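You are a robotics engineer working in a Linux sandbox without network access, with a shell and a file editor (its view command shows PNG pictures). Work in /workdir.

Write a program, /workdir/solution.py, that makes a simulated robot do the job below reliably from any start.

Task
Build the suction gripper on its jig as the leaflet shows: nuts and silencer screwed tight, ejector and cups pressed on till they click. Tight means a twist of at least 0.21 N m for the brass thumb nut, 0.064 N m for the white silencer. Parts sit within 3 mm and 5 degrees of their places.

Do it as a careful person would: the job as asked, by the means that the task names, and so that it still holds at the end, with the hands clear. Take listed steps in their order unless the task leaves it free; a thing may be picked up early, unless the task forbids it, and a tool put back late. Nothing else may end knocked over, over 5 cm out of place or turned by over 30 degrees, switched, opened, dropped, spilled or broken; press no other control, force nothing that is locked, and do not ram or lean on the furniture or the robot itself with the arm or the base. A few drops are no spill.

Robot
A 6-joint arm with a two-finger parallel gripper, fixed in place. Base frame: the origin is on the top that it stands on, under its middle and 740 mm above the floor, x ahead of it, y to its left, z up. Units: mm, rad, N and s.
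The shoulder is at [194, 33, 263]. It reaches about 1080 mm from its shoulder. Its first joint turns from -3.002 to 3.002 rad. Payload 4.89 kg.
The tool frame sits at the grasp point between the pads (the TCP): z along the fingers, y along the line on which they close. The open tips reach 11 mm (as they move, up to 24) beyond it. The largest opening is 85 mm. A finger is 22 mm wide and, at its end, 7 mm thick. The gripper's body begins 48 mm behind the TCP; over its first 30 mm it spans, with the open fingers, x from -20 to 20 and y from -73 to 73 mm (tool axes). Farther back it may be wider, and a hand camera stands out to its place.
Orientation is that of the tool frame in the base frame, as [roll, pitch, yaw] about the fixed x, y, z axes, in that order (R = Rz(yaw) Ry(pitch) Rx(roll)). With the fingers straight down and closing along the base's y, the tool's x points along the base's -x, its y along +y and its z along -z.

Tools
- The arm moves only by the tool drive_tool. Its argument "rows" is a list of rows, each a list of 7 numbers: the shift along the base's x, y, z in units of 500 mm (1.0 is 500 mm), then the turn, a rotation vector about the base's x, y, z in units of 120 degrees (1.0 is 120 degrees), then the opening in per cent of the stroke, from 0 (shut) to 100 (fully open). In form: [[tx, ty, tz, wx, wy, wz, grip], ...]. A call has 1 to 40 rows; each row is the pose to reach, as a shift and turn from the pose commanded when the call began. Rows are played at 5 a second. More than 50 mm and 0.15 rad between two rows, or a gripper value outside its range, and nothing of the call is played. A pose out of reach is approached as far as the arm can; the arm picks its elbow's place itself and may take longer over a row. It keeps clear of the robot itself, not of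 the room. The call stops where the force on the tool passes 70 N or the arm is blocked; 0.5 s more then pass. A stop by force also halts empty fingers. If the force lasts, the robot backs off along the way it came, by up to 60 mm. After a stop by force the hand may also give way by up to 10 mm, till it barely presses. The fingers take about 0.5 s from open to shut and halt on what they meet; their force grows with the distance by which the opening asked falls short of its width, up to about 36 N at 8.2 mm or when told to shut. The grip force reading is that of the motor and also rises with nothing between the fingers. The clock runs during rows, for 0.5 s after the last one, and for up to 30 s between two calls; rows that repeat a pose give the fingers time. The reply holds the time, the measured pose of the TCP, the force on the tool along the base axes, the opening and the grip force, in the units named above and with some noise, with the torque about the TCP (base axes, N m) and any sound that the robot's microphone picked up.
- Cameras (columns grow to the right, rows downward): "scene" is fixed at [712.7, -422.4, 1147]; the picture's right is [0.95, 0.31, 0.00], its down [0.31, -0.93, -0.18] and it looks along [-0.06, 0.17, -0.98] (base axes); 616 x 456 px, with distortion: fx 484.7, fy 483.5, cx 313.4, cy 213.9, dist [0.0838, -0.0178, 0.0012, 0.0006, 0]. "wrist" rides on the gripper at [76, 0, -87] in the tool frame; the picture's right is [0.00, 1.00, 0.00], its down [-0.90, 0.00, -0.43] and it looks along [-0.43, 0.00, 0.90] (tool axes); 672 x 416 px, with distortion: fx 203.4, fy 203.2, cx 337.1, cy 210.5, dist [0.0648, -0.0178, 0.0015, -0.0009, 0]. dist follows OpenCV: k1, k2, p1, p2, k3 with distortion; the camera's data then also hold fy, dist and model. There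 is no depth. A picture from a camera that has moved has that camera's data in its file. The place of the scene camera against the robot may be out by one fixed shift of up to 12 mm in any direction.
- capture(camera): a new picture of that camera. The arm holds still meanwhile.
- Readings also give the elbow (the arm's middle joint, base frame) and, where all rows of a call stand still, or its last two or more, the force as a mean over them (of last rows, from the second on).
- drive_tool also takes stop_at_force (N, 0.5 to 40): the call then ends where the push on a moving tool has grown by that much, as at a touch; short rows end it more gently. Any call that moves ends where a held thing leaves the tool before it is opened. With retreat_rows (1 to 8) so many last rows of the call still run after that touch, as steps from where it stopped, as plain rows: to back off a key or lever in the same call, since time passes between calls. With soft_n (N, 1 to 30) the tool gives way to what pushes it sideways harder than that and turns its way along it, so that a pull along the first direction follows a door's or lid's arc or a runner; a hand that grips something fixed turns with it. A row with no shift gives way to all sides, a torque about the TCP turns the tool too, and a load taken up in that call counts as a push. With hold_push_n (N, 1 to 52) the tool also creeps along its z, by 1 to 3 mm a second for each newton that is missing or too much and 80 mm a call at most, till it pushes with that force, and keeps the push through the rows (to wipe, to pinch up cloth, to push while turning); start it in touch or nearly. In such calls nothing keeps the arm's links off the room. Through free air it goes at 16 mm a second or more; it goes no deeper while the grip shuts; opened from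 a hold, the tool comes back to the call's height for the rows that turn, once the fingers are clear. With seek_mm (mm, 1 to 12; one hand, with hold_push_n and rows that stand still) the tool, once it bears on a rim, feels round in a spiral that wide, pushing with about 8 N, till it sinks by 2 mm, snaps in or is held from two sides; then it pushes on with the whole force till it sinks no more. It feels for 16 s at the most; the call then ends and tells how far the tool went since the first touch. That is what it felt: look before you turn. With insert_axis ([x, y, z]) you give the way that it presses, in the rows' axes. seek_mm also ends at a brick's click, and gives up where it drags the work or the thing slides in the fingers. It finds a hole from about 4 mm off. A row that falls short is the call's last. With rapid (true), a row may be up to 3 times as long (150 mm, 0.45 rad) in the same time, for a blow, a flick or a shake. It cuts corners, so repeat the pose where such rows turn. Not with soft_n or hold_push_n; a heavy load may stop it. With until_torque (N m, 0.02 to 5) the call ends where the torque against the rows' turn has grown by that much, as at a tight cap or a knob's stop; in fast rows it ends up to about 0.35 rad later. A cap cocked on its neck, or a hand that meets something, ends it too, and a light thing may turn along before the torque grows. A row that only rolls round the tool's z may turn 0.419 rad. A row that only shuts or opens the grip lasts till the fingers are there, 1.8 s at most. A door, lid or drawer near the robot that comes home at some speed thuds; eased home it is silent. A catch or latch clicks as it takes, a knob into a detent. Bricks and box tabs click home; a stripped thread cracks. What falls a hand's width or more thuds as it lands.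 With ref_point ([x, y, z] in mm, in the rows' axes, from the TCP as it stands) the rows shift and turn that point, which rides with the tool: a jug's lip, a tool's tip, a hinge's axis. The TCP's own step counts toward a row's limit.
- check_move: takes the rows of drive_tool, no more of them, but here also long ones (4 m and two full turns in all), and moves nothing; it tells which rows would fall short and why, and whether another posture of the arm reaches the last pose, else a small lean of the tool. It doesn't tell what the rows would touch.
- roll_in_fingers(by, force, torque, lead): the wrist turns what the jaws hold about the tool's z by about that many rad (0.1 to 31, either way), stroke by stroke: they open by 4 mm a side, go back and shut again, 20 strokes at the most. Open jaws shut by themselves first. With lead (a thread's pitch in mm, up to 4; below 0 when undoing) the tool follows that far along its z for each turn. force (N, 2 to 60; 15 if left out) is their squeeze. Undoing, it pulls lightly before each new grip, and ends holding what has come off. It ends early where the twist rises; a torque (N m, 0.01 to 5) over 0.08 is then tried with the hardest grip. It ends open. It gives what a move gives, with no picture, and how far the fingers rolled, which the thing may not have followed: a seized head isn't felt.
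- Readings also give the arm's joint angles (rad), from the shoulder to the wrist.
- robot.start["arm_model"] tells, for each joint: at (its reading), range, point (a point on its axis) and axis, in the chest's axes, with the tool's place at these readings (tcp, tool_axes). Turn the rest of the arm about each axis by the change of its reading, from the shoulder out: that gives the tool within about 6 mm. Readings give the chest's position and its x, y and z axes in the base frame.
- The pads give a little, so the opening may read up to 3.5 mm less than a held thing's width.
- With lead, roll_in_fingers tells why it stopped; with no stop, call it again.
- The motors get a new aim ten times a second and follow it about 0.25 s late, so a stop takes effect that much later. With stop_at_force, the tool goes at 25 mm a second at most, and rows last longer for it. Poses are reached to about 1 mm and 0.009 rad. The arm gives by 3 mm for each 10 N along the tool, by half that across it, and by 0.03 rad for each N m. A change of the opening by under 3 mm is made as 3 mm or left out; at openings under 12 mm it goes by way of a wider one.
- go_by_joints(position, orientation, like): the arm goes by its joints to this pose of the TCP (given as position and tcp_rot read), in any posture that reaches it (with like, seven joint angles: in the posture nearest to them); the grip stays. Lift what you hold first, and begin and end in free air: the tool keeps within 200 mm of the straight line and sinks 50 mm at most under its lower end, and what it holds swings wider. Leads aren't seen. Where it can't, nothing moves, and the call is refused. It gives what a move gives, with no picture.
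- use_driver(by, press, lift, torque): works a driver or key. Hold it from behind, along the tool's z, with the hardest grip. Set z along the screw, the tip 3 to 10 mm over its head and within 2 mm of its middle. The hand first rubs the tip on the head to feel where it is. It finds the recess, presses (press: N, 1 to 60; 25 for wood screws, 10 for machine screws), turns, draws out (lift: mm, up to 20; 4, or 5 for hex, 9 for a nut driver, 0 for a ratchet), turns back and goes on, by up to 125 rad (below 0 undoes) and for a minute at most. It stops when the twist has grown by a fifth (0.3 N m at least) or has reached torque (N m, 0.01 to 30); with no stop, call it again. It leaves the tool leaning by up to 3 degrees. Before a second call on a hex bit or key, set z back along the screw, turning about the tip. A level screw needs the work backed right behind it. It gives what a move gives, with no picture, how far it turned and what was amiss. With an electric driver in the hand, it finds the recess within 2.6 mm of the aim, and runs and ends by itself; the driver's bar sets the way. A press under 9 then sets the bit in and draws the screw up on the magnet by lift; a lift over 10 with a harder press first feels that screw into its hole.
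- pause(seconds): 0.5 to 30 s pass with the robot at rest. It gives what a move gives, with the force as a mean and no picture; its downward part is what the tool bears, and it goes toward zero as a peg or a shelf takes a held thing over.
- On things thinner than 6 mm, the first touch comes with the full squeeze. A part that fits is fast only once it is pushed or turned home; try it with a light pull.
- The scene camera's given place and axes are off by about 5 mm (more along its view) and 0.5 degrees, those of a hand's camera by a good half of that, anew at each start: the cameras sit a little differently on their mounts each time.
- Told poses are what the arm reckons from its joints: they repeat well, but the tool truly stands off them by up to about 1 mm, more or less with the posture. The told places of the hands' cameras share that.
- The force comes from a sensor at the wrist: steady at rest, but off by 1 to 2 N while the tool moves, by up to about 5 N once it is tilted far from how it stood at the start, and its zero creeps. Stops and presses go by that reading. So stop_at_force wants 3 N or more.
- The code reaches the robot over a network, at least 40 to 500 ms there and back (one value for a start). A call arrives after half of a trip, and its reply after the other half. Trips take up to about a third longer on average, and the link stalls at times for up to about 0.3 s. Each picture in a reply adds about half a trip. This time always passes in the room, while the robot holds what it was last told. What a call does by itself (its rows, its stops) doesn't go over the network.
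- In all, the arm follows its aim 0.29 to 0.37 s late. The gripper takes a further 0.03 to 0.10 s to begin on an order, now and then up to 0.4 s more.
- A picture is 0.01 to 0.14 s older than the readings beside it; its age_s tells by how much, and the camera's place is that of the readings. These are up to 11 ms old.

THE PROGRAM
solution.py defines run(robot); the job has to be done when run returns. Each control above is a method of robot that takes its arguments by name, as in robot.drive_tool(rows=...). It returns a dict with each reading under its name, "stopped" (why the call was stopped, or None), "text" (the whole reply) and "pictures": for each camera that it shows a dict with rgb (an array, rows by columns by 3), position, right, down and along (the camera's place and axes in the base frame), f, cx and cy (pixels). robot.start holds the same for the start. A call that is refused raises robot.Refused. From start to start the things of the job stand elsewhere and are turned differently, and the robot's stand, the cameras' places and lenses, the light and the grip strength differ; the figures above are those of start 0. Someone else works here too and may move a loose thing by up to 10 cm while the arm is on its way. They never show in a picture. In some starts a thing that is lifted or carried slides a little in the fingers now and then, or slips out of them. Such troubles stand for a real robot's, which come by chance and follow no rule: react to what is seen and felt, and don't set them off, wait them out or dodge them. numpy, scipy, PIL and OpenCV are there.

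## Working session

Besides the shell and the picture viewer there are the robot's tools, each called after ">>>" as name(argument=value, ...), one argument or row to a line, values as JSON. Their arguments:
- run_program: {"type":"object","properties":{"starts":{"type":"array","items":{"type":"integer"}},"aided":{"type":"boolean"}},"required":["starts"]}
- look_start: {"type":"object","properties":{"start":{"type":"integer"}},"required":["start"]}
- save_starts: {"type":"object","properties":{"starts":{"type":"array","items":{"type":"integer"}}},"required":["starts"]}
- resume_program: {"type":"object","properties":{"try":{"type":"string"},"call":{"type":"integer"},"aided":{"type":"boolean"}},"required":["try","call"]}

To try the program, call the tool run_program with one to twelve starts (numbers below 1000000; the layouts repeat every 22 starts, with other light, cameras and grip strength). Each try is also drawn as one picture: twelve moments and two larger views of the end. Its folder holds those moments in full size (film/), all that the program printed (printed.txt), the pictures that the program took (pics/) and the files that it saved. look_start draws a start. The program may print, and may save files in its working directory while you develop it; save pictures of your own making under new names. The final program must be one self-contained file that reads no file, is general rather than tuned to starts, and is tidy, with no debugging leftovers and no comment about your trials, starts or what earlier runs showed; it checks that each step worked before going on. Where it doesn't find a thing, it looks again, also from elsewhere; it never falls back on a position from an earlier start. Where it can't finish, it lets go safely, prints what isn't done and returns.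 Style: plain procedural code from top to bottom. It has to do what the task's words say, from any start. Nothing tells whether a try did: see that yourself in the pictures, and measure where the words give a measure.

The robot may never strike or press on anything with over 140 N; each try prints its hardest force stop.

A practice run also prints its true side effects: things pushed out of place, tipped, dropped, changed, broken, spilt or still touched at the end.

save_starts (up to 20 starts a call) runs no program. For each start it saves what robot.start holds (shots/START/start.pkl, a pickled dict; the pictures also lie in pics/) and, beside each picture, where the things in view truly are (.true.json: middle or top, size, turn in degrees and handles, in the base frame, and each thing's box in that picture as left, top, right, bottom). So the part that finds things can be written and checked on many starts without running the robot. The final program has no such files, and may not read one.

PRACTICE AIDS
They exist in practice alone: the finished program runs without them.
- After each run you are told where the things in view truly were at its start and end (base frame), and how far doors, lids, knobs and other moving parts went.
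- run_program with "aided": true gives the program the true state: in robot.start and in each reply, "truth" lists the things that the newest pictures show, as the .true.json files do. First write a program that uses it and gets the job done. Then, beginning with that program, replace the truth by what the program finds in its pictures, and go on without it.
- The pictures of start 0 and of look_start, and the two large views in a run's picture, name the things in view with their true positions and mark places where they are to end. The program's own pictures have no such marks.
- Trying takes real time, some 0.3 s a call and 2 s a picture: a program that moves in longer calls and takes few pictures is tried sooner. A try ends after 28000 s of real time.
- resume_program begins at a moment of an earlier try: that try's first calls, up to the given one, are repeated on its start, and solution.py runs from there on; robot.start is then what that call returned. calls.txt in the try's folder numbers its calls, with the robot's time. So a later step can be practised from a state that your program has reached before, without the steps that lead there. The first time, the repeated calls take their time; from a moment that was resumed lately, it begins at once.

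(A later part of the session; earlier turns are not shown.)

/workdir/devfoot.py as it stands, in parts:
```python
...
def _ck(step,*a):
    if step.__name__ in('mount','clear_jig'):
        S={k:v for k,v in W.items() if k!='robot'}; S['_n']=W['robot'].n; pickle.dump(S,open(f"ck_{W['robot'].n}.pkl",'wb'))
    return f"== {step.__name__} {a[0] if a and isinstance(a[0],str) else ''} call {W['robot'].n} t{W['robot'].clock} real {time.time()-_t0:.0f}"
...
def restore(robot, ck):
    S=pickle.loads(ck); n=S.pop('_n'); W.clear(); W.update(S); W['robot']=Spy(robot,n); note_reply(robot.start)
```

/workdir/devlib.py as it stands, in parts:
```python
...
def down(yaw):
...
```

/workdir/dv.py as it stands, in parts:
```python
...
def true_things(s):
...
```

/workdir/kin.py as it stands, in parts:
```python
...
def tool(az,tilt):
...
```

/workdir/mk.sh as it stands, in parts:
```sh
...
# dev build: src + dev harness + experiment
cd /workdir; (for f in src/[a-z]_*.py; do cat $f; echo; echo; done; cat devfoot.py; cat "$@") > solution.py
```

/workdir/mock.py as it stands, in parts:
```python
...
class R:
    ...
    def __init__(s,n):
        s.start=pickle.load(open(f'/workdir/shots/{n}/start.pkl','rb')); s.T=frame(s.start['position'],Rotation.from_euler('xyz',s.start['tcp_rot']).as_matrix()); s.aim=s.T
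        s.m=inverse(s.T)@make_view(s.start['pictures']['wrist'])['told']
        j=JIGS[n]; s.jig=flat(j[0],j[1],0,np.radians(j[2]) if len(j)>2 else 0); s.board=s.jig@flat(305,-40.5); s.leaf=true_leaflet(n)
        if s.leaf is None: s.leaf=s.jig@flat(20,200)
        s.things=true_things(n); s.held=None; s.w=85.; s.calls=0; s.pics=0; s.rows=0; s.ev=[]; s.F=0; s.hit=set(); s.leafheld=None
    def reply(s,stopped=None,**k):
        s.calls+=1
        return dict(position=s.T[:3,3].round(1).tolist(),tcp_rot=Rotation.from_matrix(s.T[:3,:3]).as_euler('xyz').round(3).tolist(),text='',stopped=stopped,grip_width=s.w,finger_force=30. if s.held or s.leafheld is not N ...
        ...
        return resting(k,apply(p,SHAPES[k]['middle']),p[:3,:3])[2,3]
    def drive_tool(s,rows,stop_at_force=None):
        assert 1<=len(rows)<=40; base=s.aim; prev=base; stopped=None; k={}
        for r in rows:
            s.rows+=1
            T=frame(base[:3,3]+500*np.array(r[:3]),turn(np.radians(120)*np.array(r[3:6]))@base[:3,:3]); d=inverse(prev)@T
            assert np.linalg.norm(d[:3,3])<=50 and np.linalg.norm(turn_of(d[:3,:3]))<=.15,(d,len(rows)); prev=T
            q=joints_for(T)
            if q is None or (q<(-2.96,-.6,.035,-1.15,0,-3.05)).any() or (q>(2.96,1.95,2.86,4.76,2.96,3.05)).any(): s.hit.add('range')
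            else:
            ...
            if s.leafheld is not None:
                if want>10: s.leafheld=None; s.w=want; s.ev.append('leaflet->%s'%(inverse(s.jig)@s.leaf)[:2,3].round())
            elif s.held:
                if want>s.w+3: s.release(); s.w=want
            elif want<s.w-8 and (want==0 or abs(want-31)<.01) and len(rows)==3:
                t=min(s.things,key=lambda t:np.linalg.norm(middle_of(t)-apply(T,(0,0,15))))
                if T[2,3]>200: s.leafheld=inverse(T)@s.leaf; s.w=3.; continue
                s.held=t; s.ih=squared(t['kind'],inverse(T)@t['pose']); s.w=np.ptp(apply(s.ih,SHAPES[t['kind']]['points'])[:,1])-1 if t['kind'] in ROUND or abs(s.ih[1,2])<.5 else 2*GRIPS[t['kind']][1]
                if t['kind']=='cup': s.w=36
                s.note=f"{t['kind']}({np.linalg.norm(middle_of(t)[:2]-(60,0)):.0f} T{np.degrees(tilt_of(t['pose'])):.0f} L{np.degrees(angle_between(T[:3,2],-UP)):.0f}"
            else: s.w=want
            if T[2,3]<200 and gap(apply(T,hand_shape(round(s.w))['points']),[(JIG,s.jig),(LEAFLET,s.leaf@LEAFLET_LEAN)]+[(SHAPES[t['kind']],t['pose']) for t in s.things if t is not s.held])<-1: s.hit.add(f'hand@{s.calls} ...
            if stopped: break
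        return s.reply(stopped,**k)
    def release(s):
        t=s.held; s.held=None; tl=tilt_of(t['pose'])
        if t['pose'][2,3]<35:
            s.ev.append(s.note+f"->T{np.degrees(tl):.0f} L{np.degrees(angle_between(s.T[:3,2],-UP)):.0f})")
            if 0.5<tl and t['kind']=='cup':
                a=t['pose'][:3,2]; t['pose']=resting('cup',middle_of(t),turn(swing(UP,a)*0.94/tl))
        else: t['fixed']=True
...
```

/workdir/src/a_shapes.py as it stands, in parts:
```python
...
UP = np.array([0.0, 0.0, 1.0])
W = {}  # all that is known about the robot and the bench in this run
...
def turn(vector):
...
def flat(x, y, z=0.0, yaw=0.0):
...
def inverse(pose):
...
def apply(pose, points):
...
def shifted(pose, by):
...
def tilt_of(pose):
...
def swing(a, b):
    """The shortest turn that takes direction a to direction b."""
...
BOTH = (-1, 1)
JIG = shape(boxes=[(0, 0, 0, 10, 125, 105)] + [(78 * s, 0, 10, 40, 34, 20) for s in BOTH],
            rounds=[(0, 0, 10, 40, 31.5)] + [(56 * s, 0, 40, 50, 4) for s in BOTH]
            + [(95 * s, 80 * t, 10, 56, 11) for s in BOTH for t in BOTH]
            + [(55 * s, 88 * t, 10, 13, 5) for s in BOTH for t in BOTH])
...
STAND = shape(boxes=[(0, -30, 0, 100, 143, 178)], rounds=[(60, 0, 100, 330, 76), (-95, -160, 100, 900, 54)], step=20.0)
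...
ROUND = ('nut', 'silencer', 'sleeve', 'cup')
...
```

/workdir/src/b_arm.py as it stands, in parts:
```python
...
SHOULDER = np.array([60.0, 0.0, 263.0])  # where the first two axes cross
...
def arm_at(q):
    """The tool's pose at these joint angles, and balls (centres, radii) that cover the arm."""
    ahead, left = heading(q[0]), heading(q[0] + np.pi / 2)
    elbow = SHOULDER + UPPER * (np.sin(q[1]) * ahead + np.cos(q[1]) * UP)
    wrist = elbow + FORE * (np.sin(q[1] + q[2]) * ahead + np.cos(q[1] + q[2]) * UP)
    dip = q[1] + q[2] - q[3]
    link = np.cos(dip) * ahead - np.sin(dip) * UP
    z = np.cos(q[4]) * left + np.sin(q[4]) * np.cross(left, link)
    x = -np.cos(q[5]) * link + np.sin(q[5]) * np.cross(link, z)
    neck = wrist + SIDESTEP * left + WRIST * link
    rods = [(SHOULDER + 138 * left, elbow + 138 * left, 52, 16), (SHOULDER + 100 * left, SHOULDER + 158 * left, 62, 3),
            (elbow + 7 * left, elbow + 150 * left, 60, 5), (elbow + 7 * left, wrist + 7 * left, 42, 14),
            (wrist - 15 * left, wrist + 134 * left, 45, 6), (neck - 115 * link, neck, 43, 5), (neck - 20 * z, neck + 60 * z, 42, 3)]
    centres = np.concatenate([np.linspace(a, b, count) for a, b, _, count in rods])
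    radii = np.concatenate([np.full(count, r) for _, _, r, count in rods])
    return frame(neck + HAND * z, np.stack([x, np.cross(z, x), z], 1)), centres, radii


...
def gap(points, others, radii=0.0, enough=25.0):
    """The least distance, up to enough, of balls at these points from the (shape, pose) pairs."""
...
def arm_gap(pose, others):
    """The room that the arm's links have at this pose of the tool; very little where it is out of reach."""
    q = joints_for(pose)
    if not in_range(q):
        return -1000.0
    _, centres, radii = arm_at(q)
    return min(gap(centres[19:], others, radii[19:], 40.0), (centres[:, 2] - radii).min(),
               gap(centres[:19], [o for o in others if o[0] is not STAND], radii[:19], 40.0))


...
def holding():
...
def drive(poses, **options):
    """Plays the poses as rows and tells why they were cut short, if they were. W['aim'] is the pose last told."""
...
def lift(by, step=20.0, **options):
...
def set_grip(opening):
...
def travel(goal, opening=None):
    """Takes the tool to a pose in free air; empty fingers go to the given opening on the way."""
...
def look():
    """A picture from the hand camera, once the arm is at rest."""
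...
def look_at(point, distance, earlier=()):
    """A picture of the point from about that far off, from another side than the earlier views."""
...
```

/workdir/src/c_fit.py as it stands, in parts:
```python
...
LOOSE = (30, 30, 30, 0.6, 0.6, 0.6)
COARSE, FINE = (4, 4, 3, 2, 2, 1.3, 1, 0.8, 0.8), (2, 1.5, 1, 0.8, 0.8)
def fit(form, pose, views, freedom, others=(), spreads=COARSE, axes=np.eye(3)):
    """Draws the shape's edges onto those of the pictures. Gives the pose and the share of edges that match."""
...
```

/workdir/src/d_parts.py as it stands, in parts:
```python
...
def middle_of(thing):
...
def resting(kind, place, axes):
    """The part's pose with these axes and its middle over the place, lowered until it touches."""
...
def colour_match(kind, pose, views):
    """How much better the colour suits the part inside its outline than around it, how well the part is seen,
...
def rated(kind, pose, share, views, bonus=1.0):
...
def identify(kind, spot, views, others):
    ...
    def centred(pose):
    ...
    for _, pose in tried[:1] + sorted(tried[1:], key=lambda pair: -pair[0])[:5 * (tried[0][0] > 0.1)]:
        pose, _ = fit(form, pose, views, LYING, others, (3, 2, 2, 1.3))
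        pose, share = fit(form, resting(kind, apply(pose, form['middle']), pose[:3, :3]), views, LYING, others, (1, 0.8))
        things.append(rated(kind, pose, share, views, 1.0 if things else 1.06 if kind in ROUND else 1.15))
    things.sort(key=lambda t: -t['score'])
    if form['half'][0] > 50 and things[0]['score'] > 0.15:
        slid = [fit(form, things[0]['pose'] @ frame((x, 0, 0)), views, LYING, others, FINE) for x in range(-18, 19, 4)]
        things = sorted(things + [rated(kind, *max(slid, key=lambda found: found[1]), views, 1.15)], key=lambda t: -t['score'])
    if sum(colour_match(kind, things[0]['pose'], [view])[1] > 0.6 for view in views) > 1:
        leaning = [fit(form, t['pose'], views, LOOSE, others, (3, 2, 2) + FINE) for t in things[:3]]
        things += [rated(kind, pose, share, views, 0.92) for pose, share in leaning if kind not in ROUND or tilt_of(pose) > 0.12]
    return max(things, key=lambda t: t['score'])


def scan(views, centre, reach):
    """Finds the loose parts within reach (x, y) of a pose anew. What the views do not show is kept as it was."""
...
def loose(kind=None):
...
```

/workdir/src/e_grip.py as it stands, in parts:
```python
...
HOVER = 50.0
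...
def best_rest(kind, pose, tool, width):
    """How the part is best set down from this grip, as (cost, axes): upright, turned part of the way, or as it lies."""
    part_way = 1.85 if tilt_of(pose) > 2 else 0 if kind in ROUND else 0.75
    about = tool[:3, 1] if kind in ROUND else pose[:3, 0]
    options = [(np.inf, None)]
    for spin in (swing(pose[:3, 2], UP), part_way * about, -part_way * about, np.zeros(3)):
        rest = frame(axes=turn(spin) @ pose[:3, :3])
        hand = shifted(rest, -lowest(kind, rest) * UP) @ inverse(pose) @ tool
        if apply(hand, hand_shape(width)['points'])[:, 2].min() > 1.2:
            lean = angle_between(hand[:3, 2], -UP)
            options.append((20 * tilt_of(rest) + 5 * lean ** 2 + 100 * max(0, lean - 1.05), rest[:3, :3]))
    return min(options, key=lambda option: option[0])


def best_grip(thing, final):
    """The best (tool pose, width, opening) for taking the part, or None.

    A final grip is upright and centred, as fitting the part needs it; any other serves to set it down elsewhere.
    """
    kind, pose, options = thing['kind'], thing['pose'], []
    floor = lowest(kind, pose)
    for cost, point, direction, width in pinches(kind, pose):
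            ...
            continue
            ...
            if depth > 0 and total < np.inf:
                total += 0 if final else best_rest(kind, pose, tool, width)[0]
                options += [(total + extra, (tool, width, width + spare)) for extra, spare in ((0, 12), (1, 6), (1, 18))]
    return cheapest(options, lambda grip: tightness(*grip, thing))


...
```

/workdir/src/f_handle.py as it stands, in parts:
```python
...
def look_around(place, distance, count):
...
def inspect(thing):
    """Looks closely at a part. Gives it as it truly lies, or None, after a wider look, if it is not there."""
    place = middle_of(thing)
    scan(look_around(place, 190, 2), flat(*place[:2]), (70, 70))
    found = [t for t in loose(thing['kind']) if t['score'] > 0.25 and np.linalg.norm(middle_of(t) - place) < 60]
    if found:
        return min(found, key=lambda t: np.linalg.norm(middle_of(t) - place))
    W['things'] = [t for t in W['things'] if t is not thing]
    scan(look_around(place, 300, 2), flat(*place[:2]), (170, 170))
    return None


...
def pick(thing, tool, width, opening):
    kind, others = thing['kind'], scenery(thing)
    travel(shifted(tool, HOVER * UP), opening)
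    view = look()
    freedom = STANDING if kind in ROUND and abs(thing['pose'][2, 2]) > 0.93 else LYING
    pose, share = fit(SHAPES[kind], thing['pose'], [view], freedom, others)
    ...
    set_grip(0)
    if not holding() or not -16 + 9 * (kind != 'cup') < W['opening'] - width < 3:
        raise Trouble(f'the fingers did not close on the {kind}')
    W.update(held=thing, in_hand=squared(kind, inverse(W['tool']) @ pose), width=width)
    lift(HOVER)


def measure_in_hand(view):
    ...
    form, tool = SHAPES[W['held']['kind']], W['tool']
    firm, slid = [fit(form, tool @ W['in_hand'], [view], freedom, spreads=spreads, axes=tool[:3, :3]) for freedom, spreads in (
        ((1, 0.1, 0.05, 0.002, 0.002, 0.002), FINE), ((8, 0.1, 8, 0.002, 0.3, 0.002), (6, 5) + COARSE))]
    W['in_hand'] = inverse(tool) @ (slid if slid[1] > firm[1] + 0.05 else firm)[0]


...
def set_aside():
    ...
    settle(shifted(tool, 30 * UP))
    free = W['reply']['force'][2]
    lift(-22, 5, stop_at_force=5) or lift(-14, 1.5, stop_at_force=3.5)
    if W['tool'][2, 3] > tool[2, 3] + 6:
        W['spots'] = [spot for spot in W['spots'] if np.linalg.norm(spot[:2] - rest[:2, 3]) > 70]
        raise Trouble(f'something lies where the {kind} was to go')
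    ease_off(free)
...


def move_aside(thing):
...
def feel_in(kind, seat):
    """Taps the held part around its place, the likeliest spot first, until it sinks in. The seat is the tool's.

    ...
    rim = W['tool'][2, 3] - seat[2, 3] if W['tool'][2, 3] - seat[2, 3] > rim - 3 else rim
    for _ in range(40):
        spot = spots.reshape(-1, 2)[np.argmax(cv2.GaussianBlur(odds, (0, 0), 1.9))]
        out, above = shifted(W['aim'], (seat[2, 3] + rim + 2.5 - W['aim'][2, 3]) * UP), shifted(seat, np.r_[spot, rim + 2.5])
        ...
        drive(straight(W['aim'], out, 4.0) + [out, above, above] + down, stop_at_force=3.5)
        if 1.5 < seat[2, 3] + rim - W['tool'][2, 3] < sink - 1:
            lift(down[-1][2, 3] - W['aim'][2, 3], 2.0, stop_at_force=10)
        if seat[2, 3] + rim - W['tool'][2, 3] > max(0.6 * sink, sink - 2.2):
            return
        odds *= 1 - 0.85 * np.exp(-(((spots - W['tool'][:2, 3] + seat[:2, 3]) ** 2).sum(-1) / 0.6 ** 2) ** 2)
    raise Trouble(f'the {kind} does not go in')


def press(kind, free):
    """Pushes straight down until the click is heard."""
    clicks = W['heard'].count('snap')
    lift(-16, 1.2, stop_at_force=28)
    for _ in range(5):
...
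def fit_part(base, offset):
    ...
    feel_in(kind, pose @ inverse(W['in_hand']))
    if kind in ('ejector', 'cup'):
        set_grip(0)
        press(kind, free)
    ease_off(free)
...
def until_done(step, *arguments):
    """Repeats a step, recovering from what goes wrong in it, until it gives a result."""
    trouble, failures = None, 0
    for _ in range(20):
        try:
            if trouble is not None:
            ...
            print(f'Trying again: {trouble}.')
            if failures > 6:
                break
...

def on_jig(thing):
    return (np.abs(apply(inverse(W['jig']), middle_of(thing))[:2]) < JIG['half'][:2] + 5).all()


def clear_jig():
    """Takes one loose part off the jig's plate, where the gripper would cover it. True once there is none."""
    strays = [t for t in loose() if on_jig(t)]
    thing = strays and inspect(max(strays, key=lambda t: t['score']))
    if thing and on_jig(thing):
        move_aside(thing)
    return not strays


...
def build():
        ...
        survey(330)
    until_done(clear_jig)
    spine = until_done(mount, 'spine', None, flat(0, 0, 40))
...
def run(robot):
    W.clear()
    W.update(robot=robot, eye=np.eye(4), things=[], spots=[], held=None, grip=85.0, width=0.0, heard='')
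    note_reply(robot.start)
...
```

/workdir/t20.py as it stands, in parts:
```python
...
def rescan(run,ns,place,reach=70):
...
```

View /workdir/v/a.png

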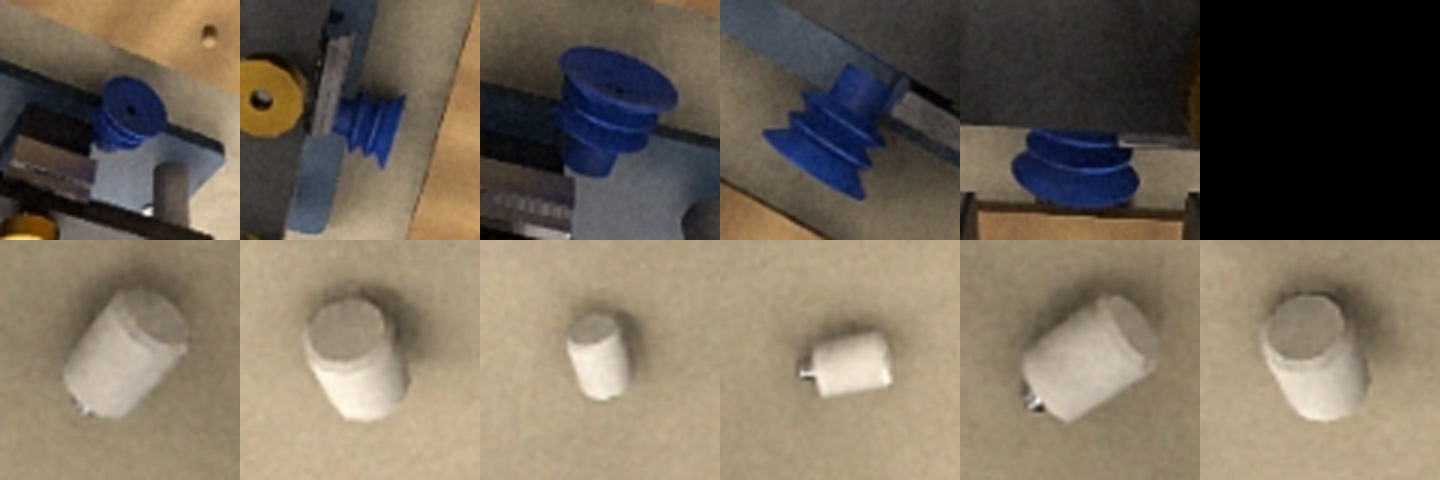

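```bash
cd /workdir; cp -r src src_old2; python3 - <<'EOF'
def sub(p,*pairs):
    s=open(p).read()
    for a,b in pairs:
        assert s.count(a)==1,(p,a,s.count(a)); s=s.replace(a,b)
    open(p,'w').write(s)
sub('src/b_arm.py',
("""    rods = [(SHOULDER + 138 * left, elbow + 138 * left, 52, 16), (SHOULDER + 100 * left, SHOULDER + 158 * left, 62, 3),
            (elbow + 7 * left, elbow + 150 * left, 60, 5), (elbow + 7 * left, wrist + 7 * left, 42, 14),
            (wrist - 15 * left, wrist + 134 * left, 45, 6), (neck - 115 * link, neck, 43, 5), (neck - 20 * z, neck + 60 * z, 42, 3)]
""","""    rods = [(SHOULDER + 138 * left, elbow + 138 * left, 76, 16), (elbow + 7 * left, elbow + 150 * left, 70, 5),
            (elbow + 7 * left, wrist + 7 * left, 64, 14), (wrist - 15 * left, wrist + 134 * left, 58, 6),
            (neck - 115 * link, neck, 56, 5), (neck - 20 * z, neck + 60 * z, 52, 3)]
"""),
("""    return min(gap(centres[19:], others, radii[19:], 40.0), (centres[:, 2] - radii).min(),
               gap(centres[:19], [o for o in others if o[0] is not STAND], radii[:19], 40.0))
""","""    return min(gap(centres, [other for other in others if other[0] is not STAND], radii, 40.0),
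               gap(centres[21:], [(STAND, np.eye(4))], 44.0, 40.0), (centres[:, 2] - radii).min())
"""))
sub('src/e_grip.py',
("""    part_way = 1.85 if tilt_of(pose) > 2 else 0 if kind in ROUND else 0.75
    about = tool[:3, 1] if kind in ROUND else pose[:3, 0]
    options = [(np.inf, None)]
    for spin in (swing(pose[:3, 2], UP), part_way * about, -part_way * about, np.zeros(3)):
""","""    tilt, options = tilt_of(pose), [(np.inf, None)]
    part_way = (tilt - np.pi / 2, tilt - 1.8) if tilt > 2 else () if kind in ROUND else (0.75,)
    about = tool[:3, 1] if kind in ROUND else pose[:3, 0]
    for spin in [swing(pose[:3, 2], UP), np.zeros(3)] + [side * angle * about for angle in part_way for side in BOTH]:
"""),
("100 * max(0, lean - 1.05)","100 * max(0, lean - 1.1)"),
("""                total += 0 if final else best_rest(kind, pose, tool, width)[0]
""","""                total += 0 if final else best_rest(kind, pose, tool, width)[0]
                total += 5 * sum(np.linalg.norm((miss - tool)[:3] * (1, 1, 1, 0.02)) < 0.5 for miss in W['misses'])
"""))
sub('src/f_handle.py',
("""    travel(shifted(tool, HOVER * UP), opening)
    view = look()
""","""    W['misses'].append(tool)
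    travel(shifted(tool, HOVER * UP), opening)
    view = look()
"""),
("""    if not holding() or not -16 + 9 * (kind != 'cup') < W['opening'] - width < 3:""",
"""    if not holding() or not (0.45 * width if kind == 'cup' else width - 7) < W['opening'] < width + 3:"""),
("""width=width)
    lift(HOVER)
""","""width=width)
    lift(HOVER)
    W['misses'].pop()
"""),
('''    firm, slid = [fit(form, tool @ W['in_hand'], [view], freedom, spreads=spreads, axes=tool[:3, :3]) for freedom, spreads in (
        ((1, 0.1, 0.05, 0.002, 0.002, 0.002), FINE), ((8, 0.1, 8, 0.002, 0.3, 0.002), (6, 5) + COARSE))]
    W['in_hand'] = inverse(tool) @ (slid if slid[1] > firm[1] + 0.05 else firm)[0]
''','''    fits = []
    for doubt, (x, z, swivel), spreads in ((0, (1, 0.05, 0.002), FINE), (0.06, (0.05, 8, 0.002), COARSE), (0.13, (8, 8, 0.3), (6, 5) + COARSE)):
        pose, share = fit(form, tool @ W['in_hand'], [view], (x, 0.1, z, 0.002, swivel, 0.002), spreads=spreads, axes=tool[:3, :3])
        fits.append((share - doubt, pose))
    W['in_hand'] = inverse(tool) @ max(fits, key=lambda found: found[0])[1]
'''),
("""        if 1.5 < seat[2, 3] + rim - W['tool'][2, 3] < sink - 1:
            lift(down[-1][2, 3] - W['aim'][2, 3], 2.0, stop_at_force=10)
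""","""        if 1.5 < seat[2, 3] + rim - W['tool'][2, 3] < sink - 1:
            lift(down[-1][2, 3] - W['aim'][2, 3], 2.0, stop_at_force=10)
        elif kind == 'cup' and seat[2, 3] + rim - W['tool'][2, 3] < 1.5 and tap % 8 == 0:
            drive([W['aim']] * 3, hold_push_n=10, seek_mm=3.5)
            W['aim'] = W['tool']
"""),
("    for _ in range(40):\n        spot","    for tap in range(40):\n        spot"),
("""    if kind in ('ejector', 'cup'):
        set_grip(0)
        press""","""    if kind in ('ejector', 'cup'):
        press"""),
("""    free = W['reply']['force'][2]
    feel_in(kind, pose @ inverse(W['in_hand']))
    if kind in ('ejector', 'cup'):
        press(kind, free)
""","""    free, clicks = W['reply']['force'][2], W['heard'].count('snap')
    feel_in(kind, pose @ inverse(W['in_hand']))
    if kind in ('ejector', 'cup'):
        press(kind, free, clicks)
"""),
('''def press(kind, free):
    """Pushes straight down until the click is heard."""
    clicks = W['heard'].count('snap')
''','''def press(kind, free, clicks):
    """Pushes straight down until one more click has been heard."""
'''),
('''    scan(look_around(place, 190, 2), flat(*place[:2]), (70, 70))
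    found = [t for t in loose(thing['kind']) if t['score'] > 0.25 and np.linalg.norm(middle_of(t) - place) < 60]
    if found:
        return min(found, key=lambda t: np.linalg.norm(middle_of(t) - place))
''','''    views = look_around(place, 190, 1)
    for least in (0.4, 0.33, 0.25):
        views.append(look_at(place, 190, views))
        scan(views, flat(*place[:2]), (70, 70))
        found = [t for t in loose(thing['kind']) if np.linalg.norm(middle_of(t) - place) < 60]
        nearest = min(found, key=lambda t: np.linalg.norm(middle_of(t) - place) / t['score'] ** 2, default=None)
        if nearest is None:
            break
        if nearest['score'] > least:
            return nearest
'''),
('''def on_jig(thing):
    return (np.abs(apply(inverse(W['jig']), middle_of(thing))[:2]) < JIG['half'][:2] + 5).all()


def clear_jig():
    """Takes one loose part off the jig's plate, where the gripper would cover it. True once there is none."""
    strays = [t for t in loose() if on_jig(t)]
    thing = strays and inspect(max(strays, key=lambda t: t['score']))
    if thing and on_jig(thing):
        move_aside(thing)
    return not strays
''','''def awkward(thing):
    """Whether the growing gripper would cover the part, or might bar the leaning arm that the part needs."""
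    on_jig = (np.abs(apply(inverse(W['jig']), middle_of(thing))[:2]) < JIG['half'][:2] + 5).all()
    return on_jig or (thing['kind'] in ROUND and best_grip(thing, final=True) is None)


def lay_out(tried):
    """Stands one awkward part in the open. True once there is none left that is worth another try."""
    for thing in sorted(loose(), key=lambda t: -t['score']):
        if thing['score'] > 0.2 and sum(np.linalg.norm(middle_of(thing) - place) < 20 for place in tried) < 3 and awkward(thing):
            tried.append(middle_of(thing))
            thing = inspect(thing)
            if thing and awkward(thing):
                move_aside(thing)
            return False
    return True
'''),
("until_done(clear_jig)","until_done(lay_out, [])"),
("for _ in range(20):\n        try:","for _ in range(40):\n        try:"),
("if failures > 6:","if failures > 9:"),
("things=[], spots=[], held=None","things=[], spots=[], misses=[], held=None"))
sub('src/d_parts.py',
("""    if sum(colour_match(kind, things[0]['pose'], [view])[1] > 0.6 for view in views) > 1:
        leaning = [fit(form, t['pose'], views, LOOSE, others, (3, 2, 2) + FINE) for t in things[:3]]
        things += [rated(kind, pose, share, views, 0.92) for pose, share in leaning if kind not in ROUND or tilt_of(pose) > 0.12]
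    return max(things, key=lambda t: t['score'])
""","""    if sum(colour_match(kind, things[0]['pose'], [view])[1] > 0.6 for view in views) < 2:
        return things[0]
    dice = np.random.default_rng(0)
    for attempt in range(27):
        best = max(things, key=lambda t: t['score'])
        if attempt > 2 and (best['share'] > 0.6 or best['score'] < 0.12):
            break
        spin = np.pi * UP if attempt % 8 == 3 else dice.normal(0, 0.3, 3)
        start = centred(resting(kind, middle_of(best) + dice.normal(0, 3, 3), turn(spin) @ best['pose'][:3, :3]))
        pose, share = fit(form, things[attempt]['pose'] if attempt < min(3, len(things)) else start, views, LOOSE, others, (3, 2, 2) + FINE)
        if kind not in ROUND or tilt_of(pose) > 0.12:
            things.append(rated(kind, pose, share, views, 0.92))
    return max(things, key=lambda t: t['score'])
"""))
s=open('devfoot.py').read().replace("'clear_jig'","'lay_out'").replace("W.update(S); W['robot']","W.update(S); W.setdefault('misses',[]); W['robot']"); open('devfoot.py','w').write(s)
s=open('mock.py').read().replace("def drive_tool(s,rows,stop_at_force=None):","def drive_tool(s,rows,stop_at_force=None,**kw):").replace("if t['kind']=='cup': s.w=36","if t['kind']=='cup': s.w=26")
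s=s.replace("""            if 0.5<tl and t['kind']=='cup':
                a=t['pose'][:3,2]; t['pose']=resting('cup',middle_of(t),turn(swing(UP,a)*0.94/tl))""","""            if 0.5<tl<2.1 and t['kind'] in ROUND:
                a=t['pose'][:3,2]; t['pose']=resting(t['kind'],middle_of(t),turn(swing(UP,a)*(0.94 if t['kind']=='cup' else 0.8 if t['kind']=='nut' and tl<1.28 else np.pi/2)/tl))""")
s=s.replace("    def reply(s,","        if os.environ.get('FLIP'):\n            for kind in os.environ['FLIP'].split(','):\n                t=[t for t in s.things if t['kind']==kind][0]; t['pose']=resting(kind,middle_of(t),t['pose'][:3,:3]@turn((np.pi/(2 if kind in('rail','spine') else 1),0,0)))\n    def reply(s,")
s=s.replace("s.things=true_things(n);","W.clear(); W.update(jig=s.jig,board=s.board); s.things=true_things(n);")
open('mock.py','w').write(s)
EOF
cat > t24.py <<'EOF'
from t20 import *
for ns,pl in (((276,279),(1079,4)),((288,291),(1079,4)),((300,303),(1079,4)),((664,667),(764,-207)),((756,759),(764,-207)),((766,769),(764,-207)),((783,786),(735,-188)),((789,793),(735,-188)),((796,799),(735,-188)),((803,807),(735,-188)),((793,796,799),(735,-188))):
    rescan('026_start51',ns,pl)
rescan('026_start57',(305,308),(1101,-132))
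EOF
OMP_NUM_THREADS=1 python3 t24.py 2>&1 | cut -c1-220
```

```text
0.4s silencer[1080    2   11] T90 0.23=0.53*0.25 err[ 1.3 -1.6 -0.1] T90
0.5s silencer[1083    1   11] T90 0.25=0.53*0.28 err[ 4.1 -3.1 -0. ] T90
0.5s silencer[1084    1   11] T90 0.23=0.53*0.25 err[ 4.7 -3.2 -0.1] T90
0.9s cup[ 764 -207   25] T152 0.60=0.87*0.63 err[0.3 0.5 0.6] T152
1.0s cup[ 763 -206   24] T180 0.34=0.73*0.28 err[ 3.  -0.3  1.3] T161
1.1s cup[ 761 -206   23] T161 0.61=0.86*0.65 err[ 0.5 -0.5 -0.2] T161
0.6s cup[ 738 -184   18] T54 0.27=0.61*0.26 err[ 8.3  3.8 -0.9] T89
2.1s cup[ 733 -188   26] T180 0.25=0.68*0.18 err[2.9 0.2 7.4] T89
0.6s cup[ 737 -188   19] T26 0.37=0.65*0.38 err[ 7.2 -0.2 -0.3] T89
1.9s cup[ 737 -185   16] T35 0.26=0.67*0.24 err[ 6.8  3.3 -3. ] T89
0.9s cup[ 730 -188   20] T90 0.50=0.78*0.48 err[ 0.1 -0.3  0.8] T89
Traceback (most recent call last):
  File "/workdir/t24.py", line 4, in <module>
    rescan('026_start57',(305,308),(1101,-132))
    ~~~~~~^^^^^^^^^^^^^^^^^^^^^^^^^^^^^^^^^^^^^
  File "/workdir/t20.py", line 8, in rescan
    V=[pks(f'runs/{run}/v{n:04d}.pkl') for n in ns]; old=list(W['things']); t0=time.time(); scan(V,flat(*place),(reach,reach))
       ~~~^^^^^^^^^^^^^^^^^^^^^^^^^^^^
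  File "/workdir/dv.py", line 21, in pks
    P=pickle.load(open(f,'rb')); W.update(P['state'])
                  ~~~~^^^^^^^^
FileNotFoundError: [Errno 2] No such file or directory: 'runs/026_start57/v0305.pkl'
```

```bash
cd /workdir && ls && wc -l src/* && cat mk.sh && cat devfoot.py
```

```text
cal.pkl
cal2.pkl
ck.py
devfoot.py
devlib.py
dv.py
e1.py
e2.py
e3.py
geo.py
h4.npy
kin.py
m1.py
m2.py
m3.py
m4.py
m5.py
m6.py
m7.py
m_d2.py
m_d3.py
m_dbg.py
mk.sh
mkck.py
mock.py
mock0.py
mont.py
pics
runs
shots
sm.sh
solution.py
src
src_old1
src_old2
start0
t1.py
t10.py
t11.py
t12.py
t13.py
t14.py
t15.py
t16.py
t2.py
t20.py
t21.py
t22.py
t23.py
t24.py
t3.py
t4.py
t5.py
t6.py
t7.py
t8.py
t9.py
tab.py
tones.pkl
v
x1.py
x2.py
x3.py
x4.py
x5.py
x6.py
x7.py
x8.py
  222 src/a_shapes.py
  270 src/b_arm.py
  123 src/c_fit.py
  127 src/d_find.py
  182 src/d_parts.py
  119 src/e_grip.py
  495 src/f_handle.py
 1538 total
#!/bin/bash
# dev build: src + dev harness + experiment
cd /workdir; (for f in src/[a-z]_*.py; do cat $f; echo; echo; done; cat devfoot.py; cat "$@") > solution.py


# ================= dev harness
import pickle, time, traceback, os
np.set_printoptions(suppress=True, precision=2, linewidth=200)
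def pp(T): return f"{T[:3,3].round(1)} y{np.degrees(yaw_of(T)):.1f} ax{T[:3,2].round(2)}"
_print=print; _log=[]
def log(*a):
    if not _log: _log.append(open('log.txt','w'))
    _print(*a,file=_log[0],flush=True)
def print(*a): log('!!',*a); _print(*a)
class Spy:
    def __init__(s, robot, n=0): s.r=robot; s.n=n; s.start=robot.start; s.Refused=robot.Refused; s.truth=robot.start.get('truth'); s.clock=0
    def __getattr__(s, name):
        def call(**kw):
            r=getattr(s.r,name)(**kw); s.n+=1; s.clock=r.get('clock',s.clock)
            if name=='capture':
                s.truth=r.get('truth')
                P=dict(r['pictures'][kw['camera']]); P['tcp']=W['tool'][:3,3]; P['R']=W['tool'][:3,:3]; P['w']=W['opening']; P['truth']=s.truth; P['camera']=kw['camera']
                P['rgb']=cv2.imencode('.png',np.asarray(P['rgb'],np.uint8))[1]
                P['state']={k:v for k,v in W.items() if k in('jig','board','leaflet','eye','things','held','in_hand','tone','mount')}
                pickle.dump(P,open(f'v{s.n:04d}.pkl','wb'))
                log(f'      #{s.n} capture')
            elif 'position' in r:
                o={k:v for k,v in kw.items() if k!='rows'}
                extra=[l.replace('the force on the tool changed by as much as was asked','FORCE').split('; the commanded pose')[0][:300] for l in r['text'].split('\n') if l.split(':')[0] not in('clock','position','tcp_rot','force','torque','grip_width','finger_force','joint angles','elbow','chest position','chest axes','truth','mean force',"joints allow a turn about the tool's z of")]
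                log(f"      #{s.n} {name[:5]} {len(kw.get('rows',[]))} {list(o.values()) or ''} t{r['clock']} p{r['position']} F{r['force']} w{r['grip_width']}/{r['finger_force']}",*extra)
            return r
        return call
def tell(kind,pose):
    m=apply(pose,SHAPES[kind]['middle']); c=[t for t in W['robot'].truth or [] if t['name'].endswith(kind) and np.linalg.norm(t['centre']-m)<40]
    if not c: return ''
    t=min(c,key=lambda t:np.linalg.norm(t['centre']-m)); return f"err{(m-t['centre']).round(1)} T{t['tilt']}"
def desc(t): return f"{t['kind']}{middle_of(t).round().astype(int)} T{np.degrees(tilt_of(t['pose'])):.0f} {t['score']:.2f}={t['colour']:.2f}*{t['share']:.2f} {tell(t['kind'],t['pose'])}"
def wrap(name,before=None,after=None):
    f=globals()[name]
    def g(*a,**k):
        b=before and before(*a,**k)
        if isinstance(b,str): log(b)
        r=f(*a,**k)
        if after: log(after(r,b,*a,**k))
        return r
    globals()[name]=g
def _ck(step,*a):
    if step.__name__ in('mount','lay_out'):
        S={k:v for k,v in W.items() if k!='robot'}; S['_n']=W['robot'].n; pickle.dump(S,open(f"ck_{W['robot'].n}.pkl",'wb'))
    return f"== {step.__name__} {a[0] if a and isinstance(a[0],str) else ''} call {W['robot'].n} t{W['robot'].clock} real {time.time()-_t0:.0f}"
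_t0=time.time()
wrap('until_done',_ck)
wrap('scan',lambda v,c,r:list(W['things']),lambda r,b,*a:'  scan: '+' | '.join(desc(t) for t in W['things'] if not any(t is x for x in b)))
wrap('calibrate',None,lambda r,b,v:f"  calibrate {r} {pp(W['jig'])} eye {W['eye'][:3,3]} {turn_of(W['eye'][:3,:3])*100}")
wrap('fit_leaflet',lambda v:W['leaflet'],lambda r,b,v:f"  leaflet {r} {pp(b)} -> {pp(W['leaflet'])}")
wrap('pick',lambda t,tool,w,o:f"  pick {desc(t)} tool {pp(tool)} open {o:.0f}",lambda r,b,t,*a:f"  picked w{W['opening']} in_hand {pp(W['in_hand'])}")
wrap('measure_in_hand',lambda v:W['in_hand'],lambda r,b,v:f"  in_hand moved {(W['in_hand'][:3,3]-b[:3,3]).round(1)} {np.degrees(turn_of(W['in_hand'][:3,:3]@b[:3,:3].T)).round(1)} {tell(W['held']['kind'],W['tool']@W['in_hand'])}")
wrap('feel_in',lambda k,seat:(W['robot'].n,log('  feel',k,pp(seat))),lambda r,b,k,seat:f"  in after {W['robot'].n-b[0]} calls at {(W['tool'][:3,3]-seat[:3,3]).round(1)}")
wrap('screw',None,lambda r,b,k:f"  screwed {r:.1f}")
wrap('colour_at',None,lambda r,b,k,p,*a:f"  colour {k} {r:.2f} {pp(p)} {tell(k,p)}")
wrap('let_go',lambda:f"  let go {W['held']['kind']} {pp(W['tool']@W['in_hand'])} tool ax {W['tool'][:3,2]}")
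_run=run
def run(robot):
    try: _run(Spy(robot))
    except BaseException: log(traceback.format_exc()); raise
    log('real',time.time()-_t0)
def restore(robot, ck):
    S=pickle.loads(ck); n=S.pop('_n'); W.clear(); W.update(S); W.setdefault('misses',[]); W['robot']=Spy(robot,n); note_reply(robot.start)
```

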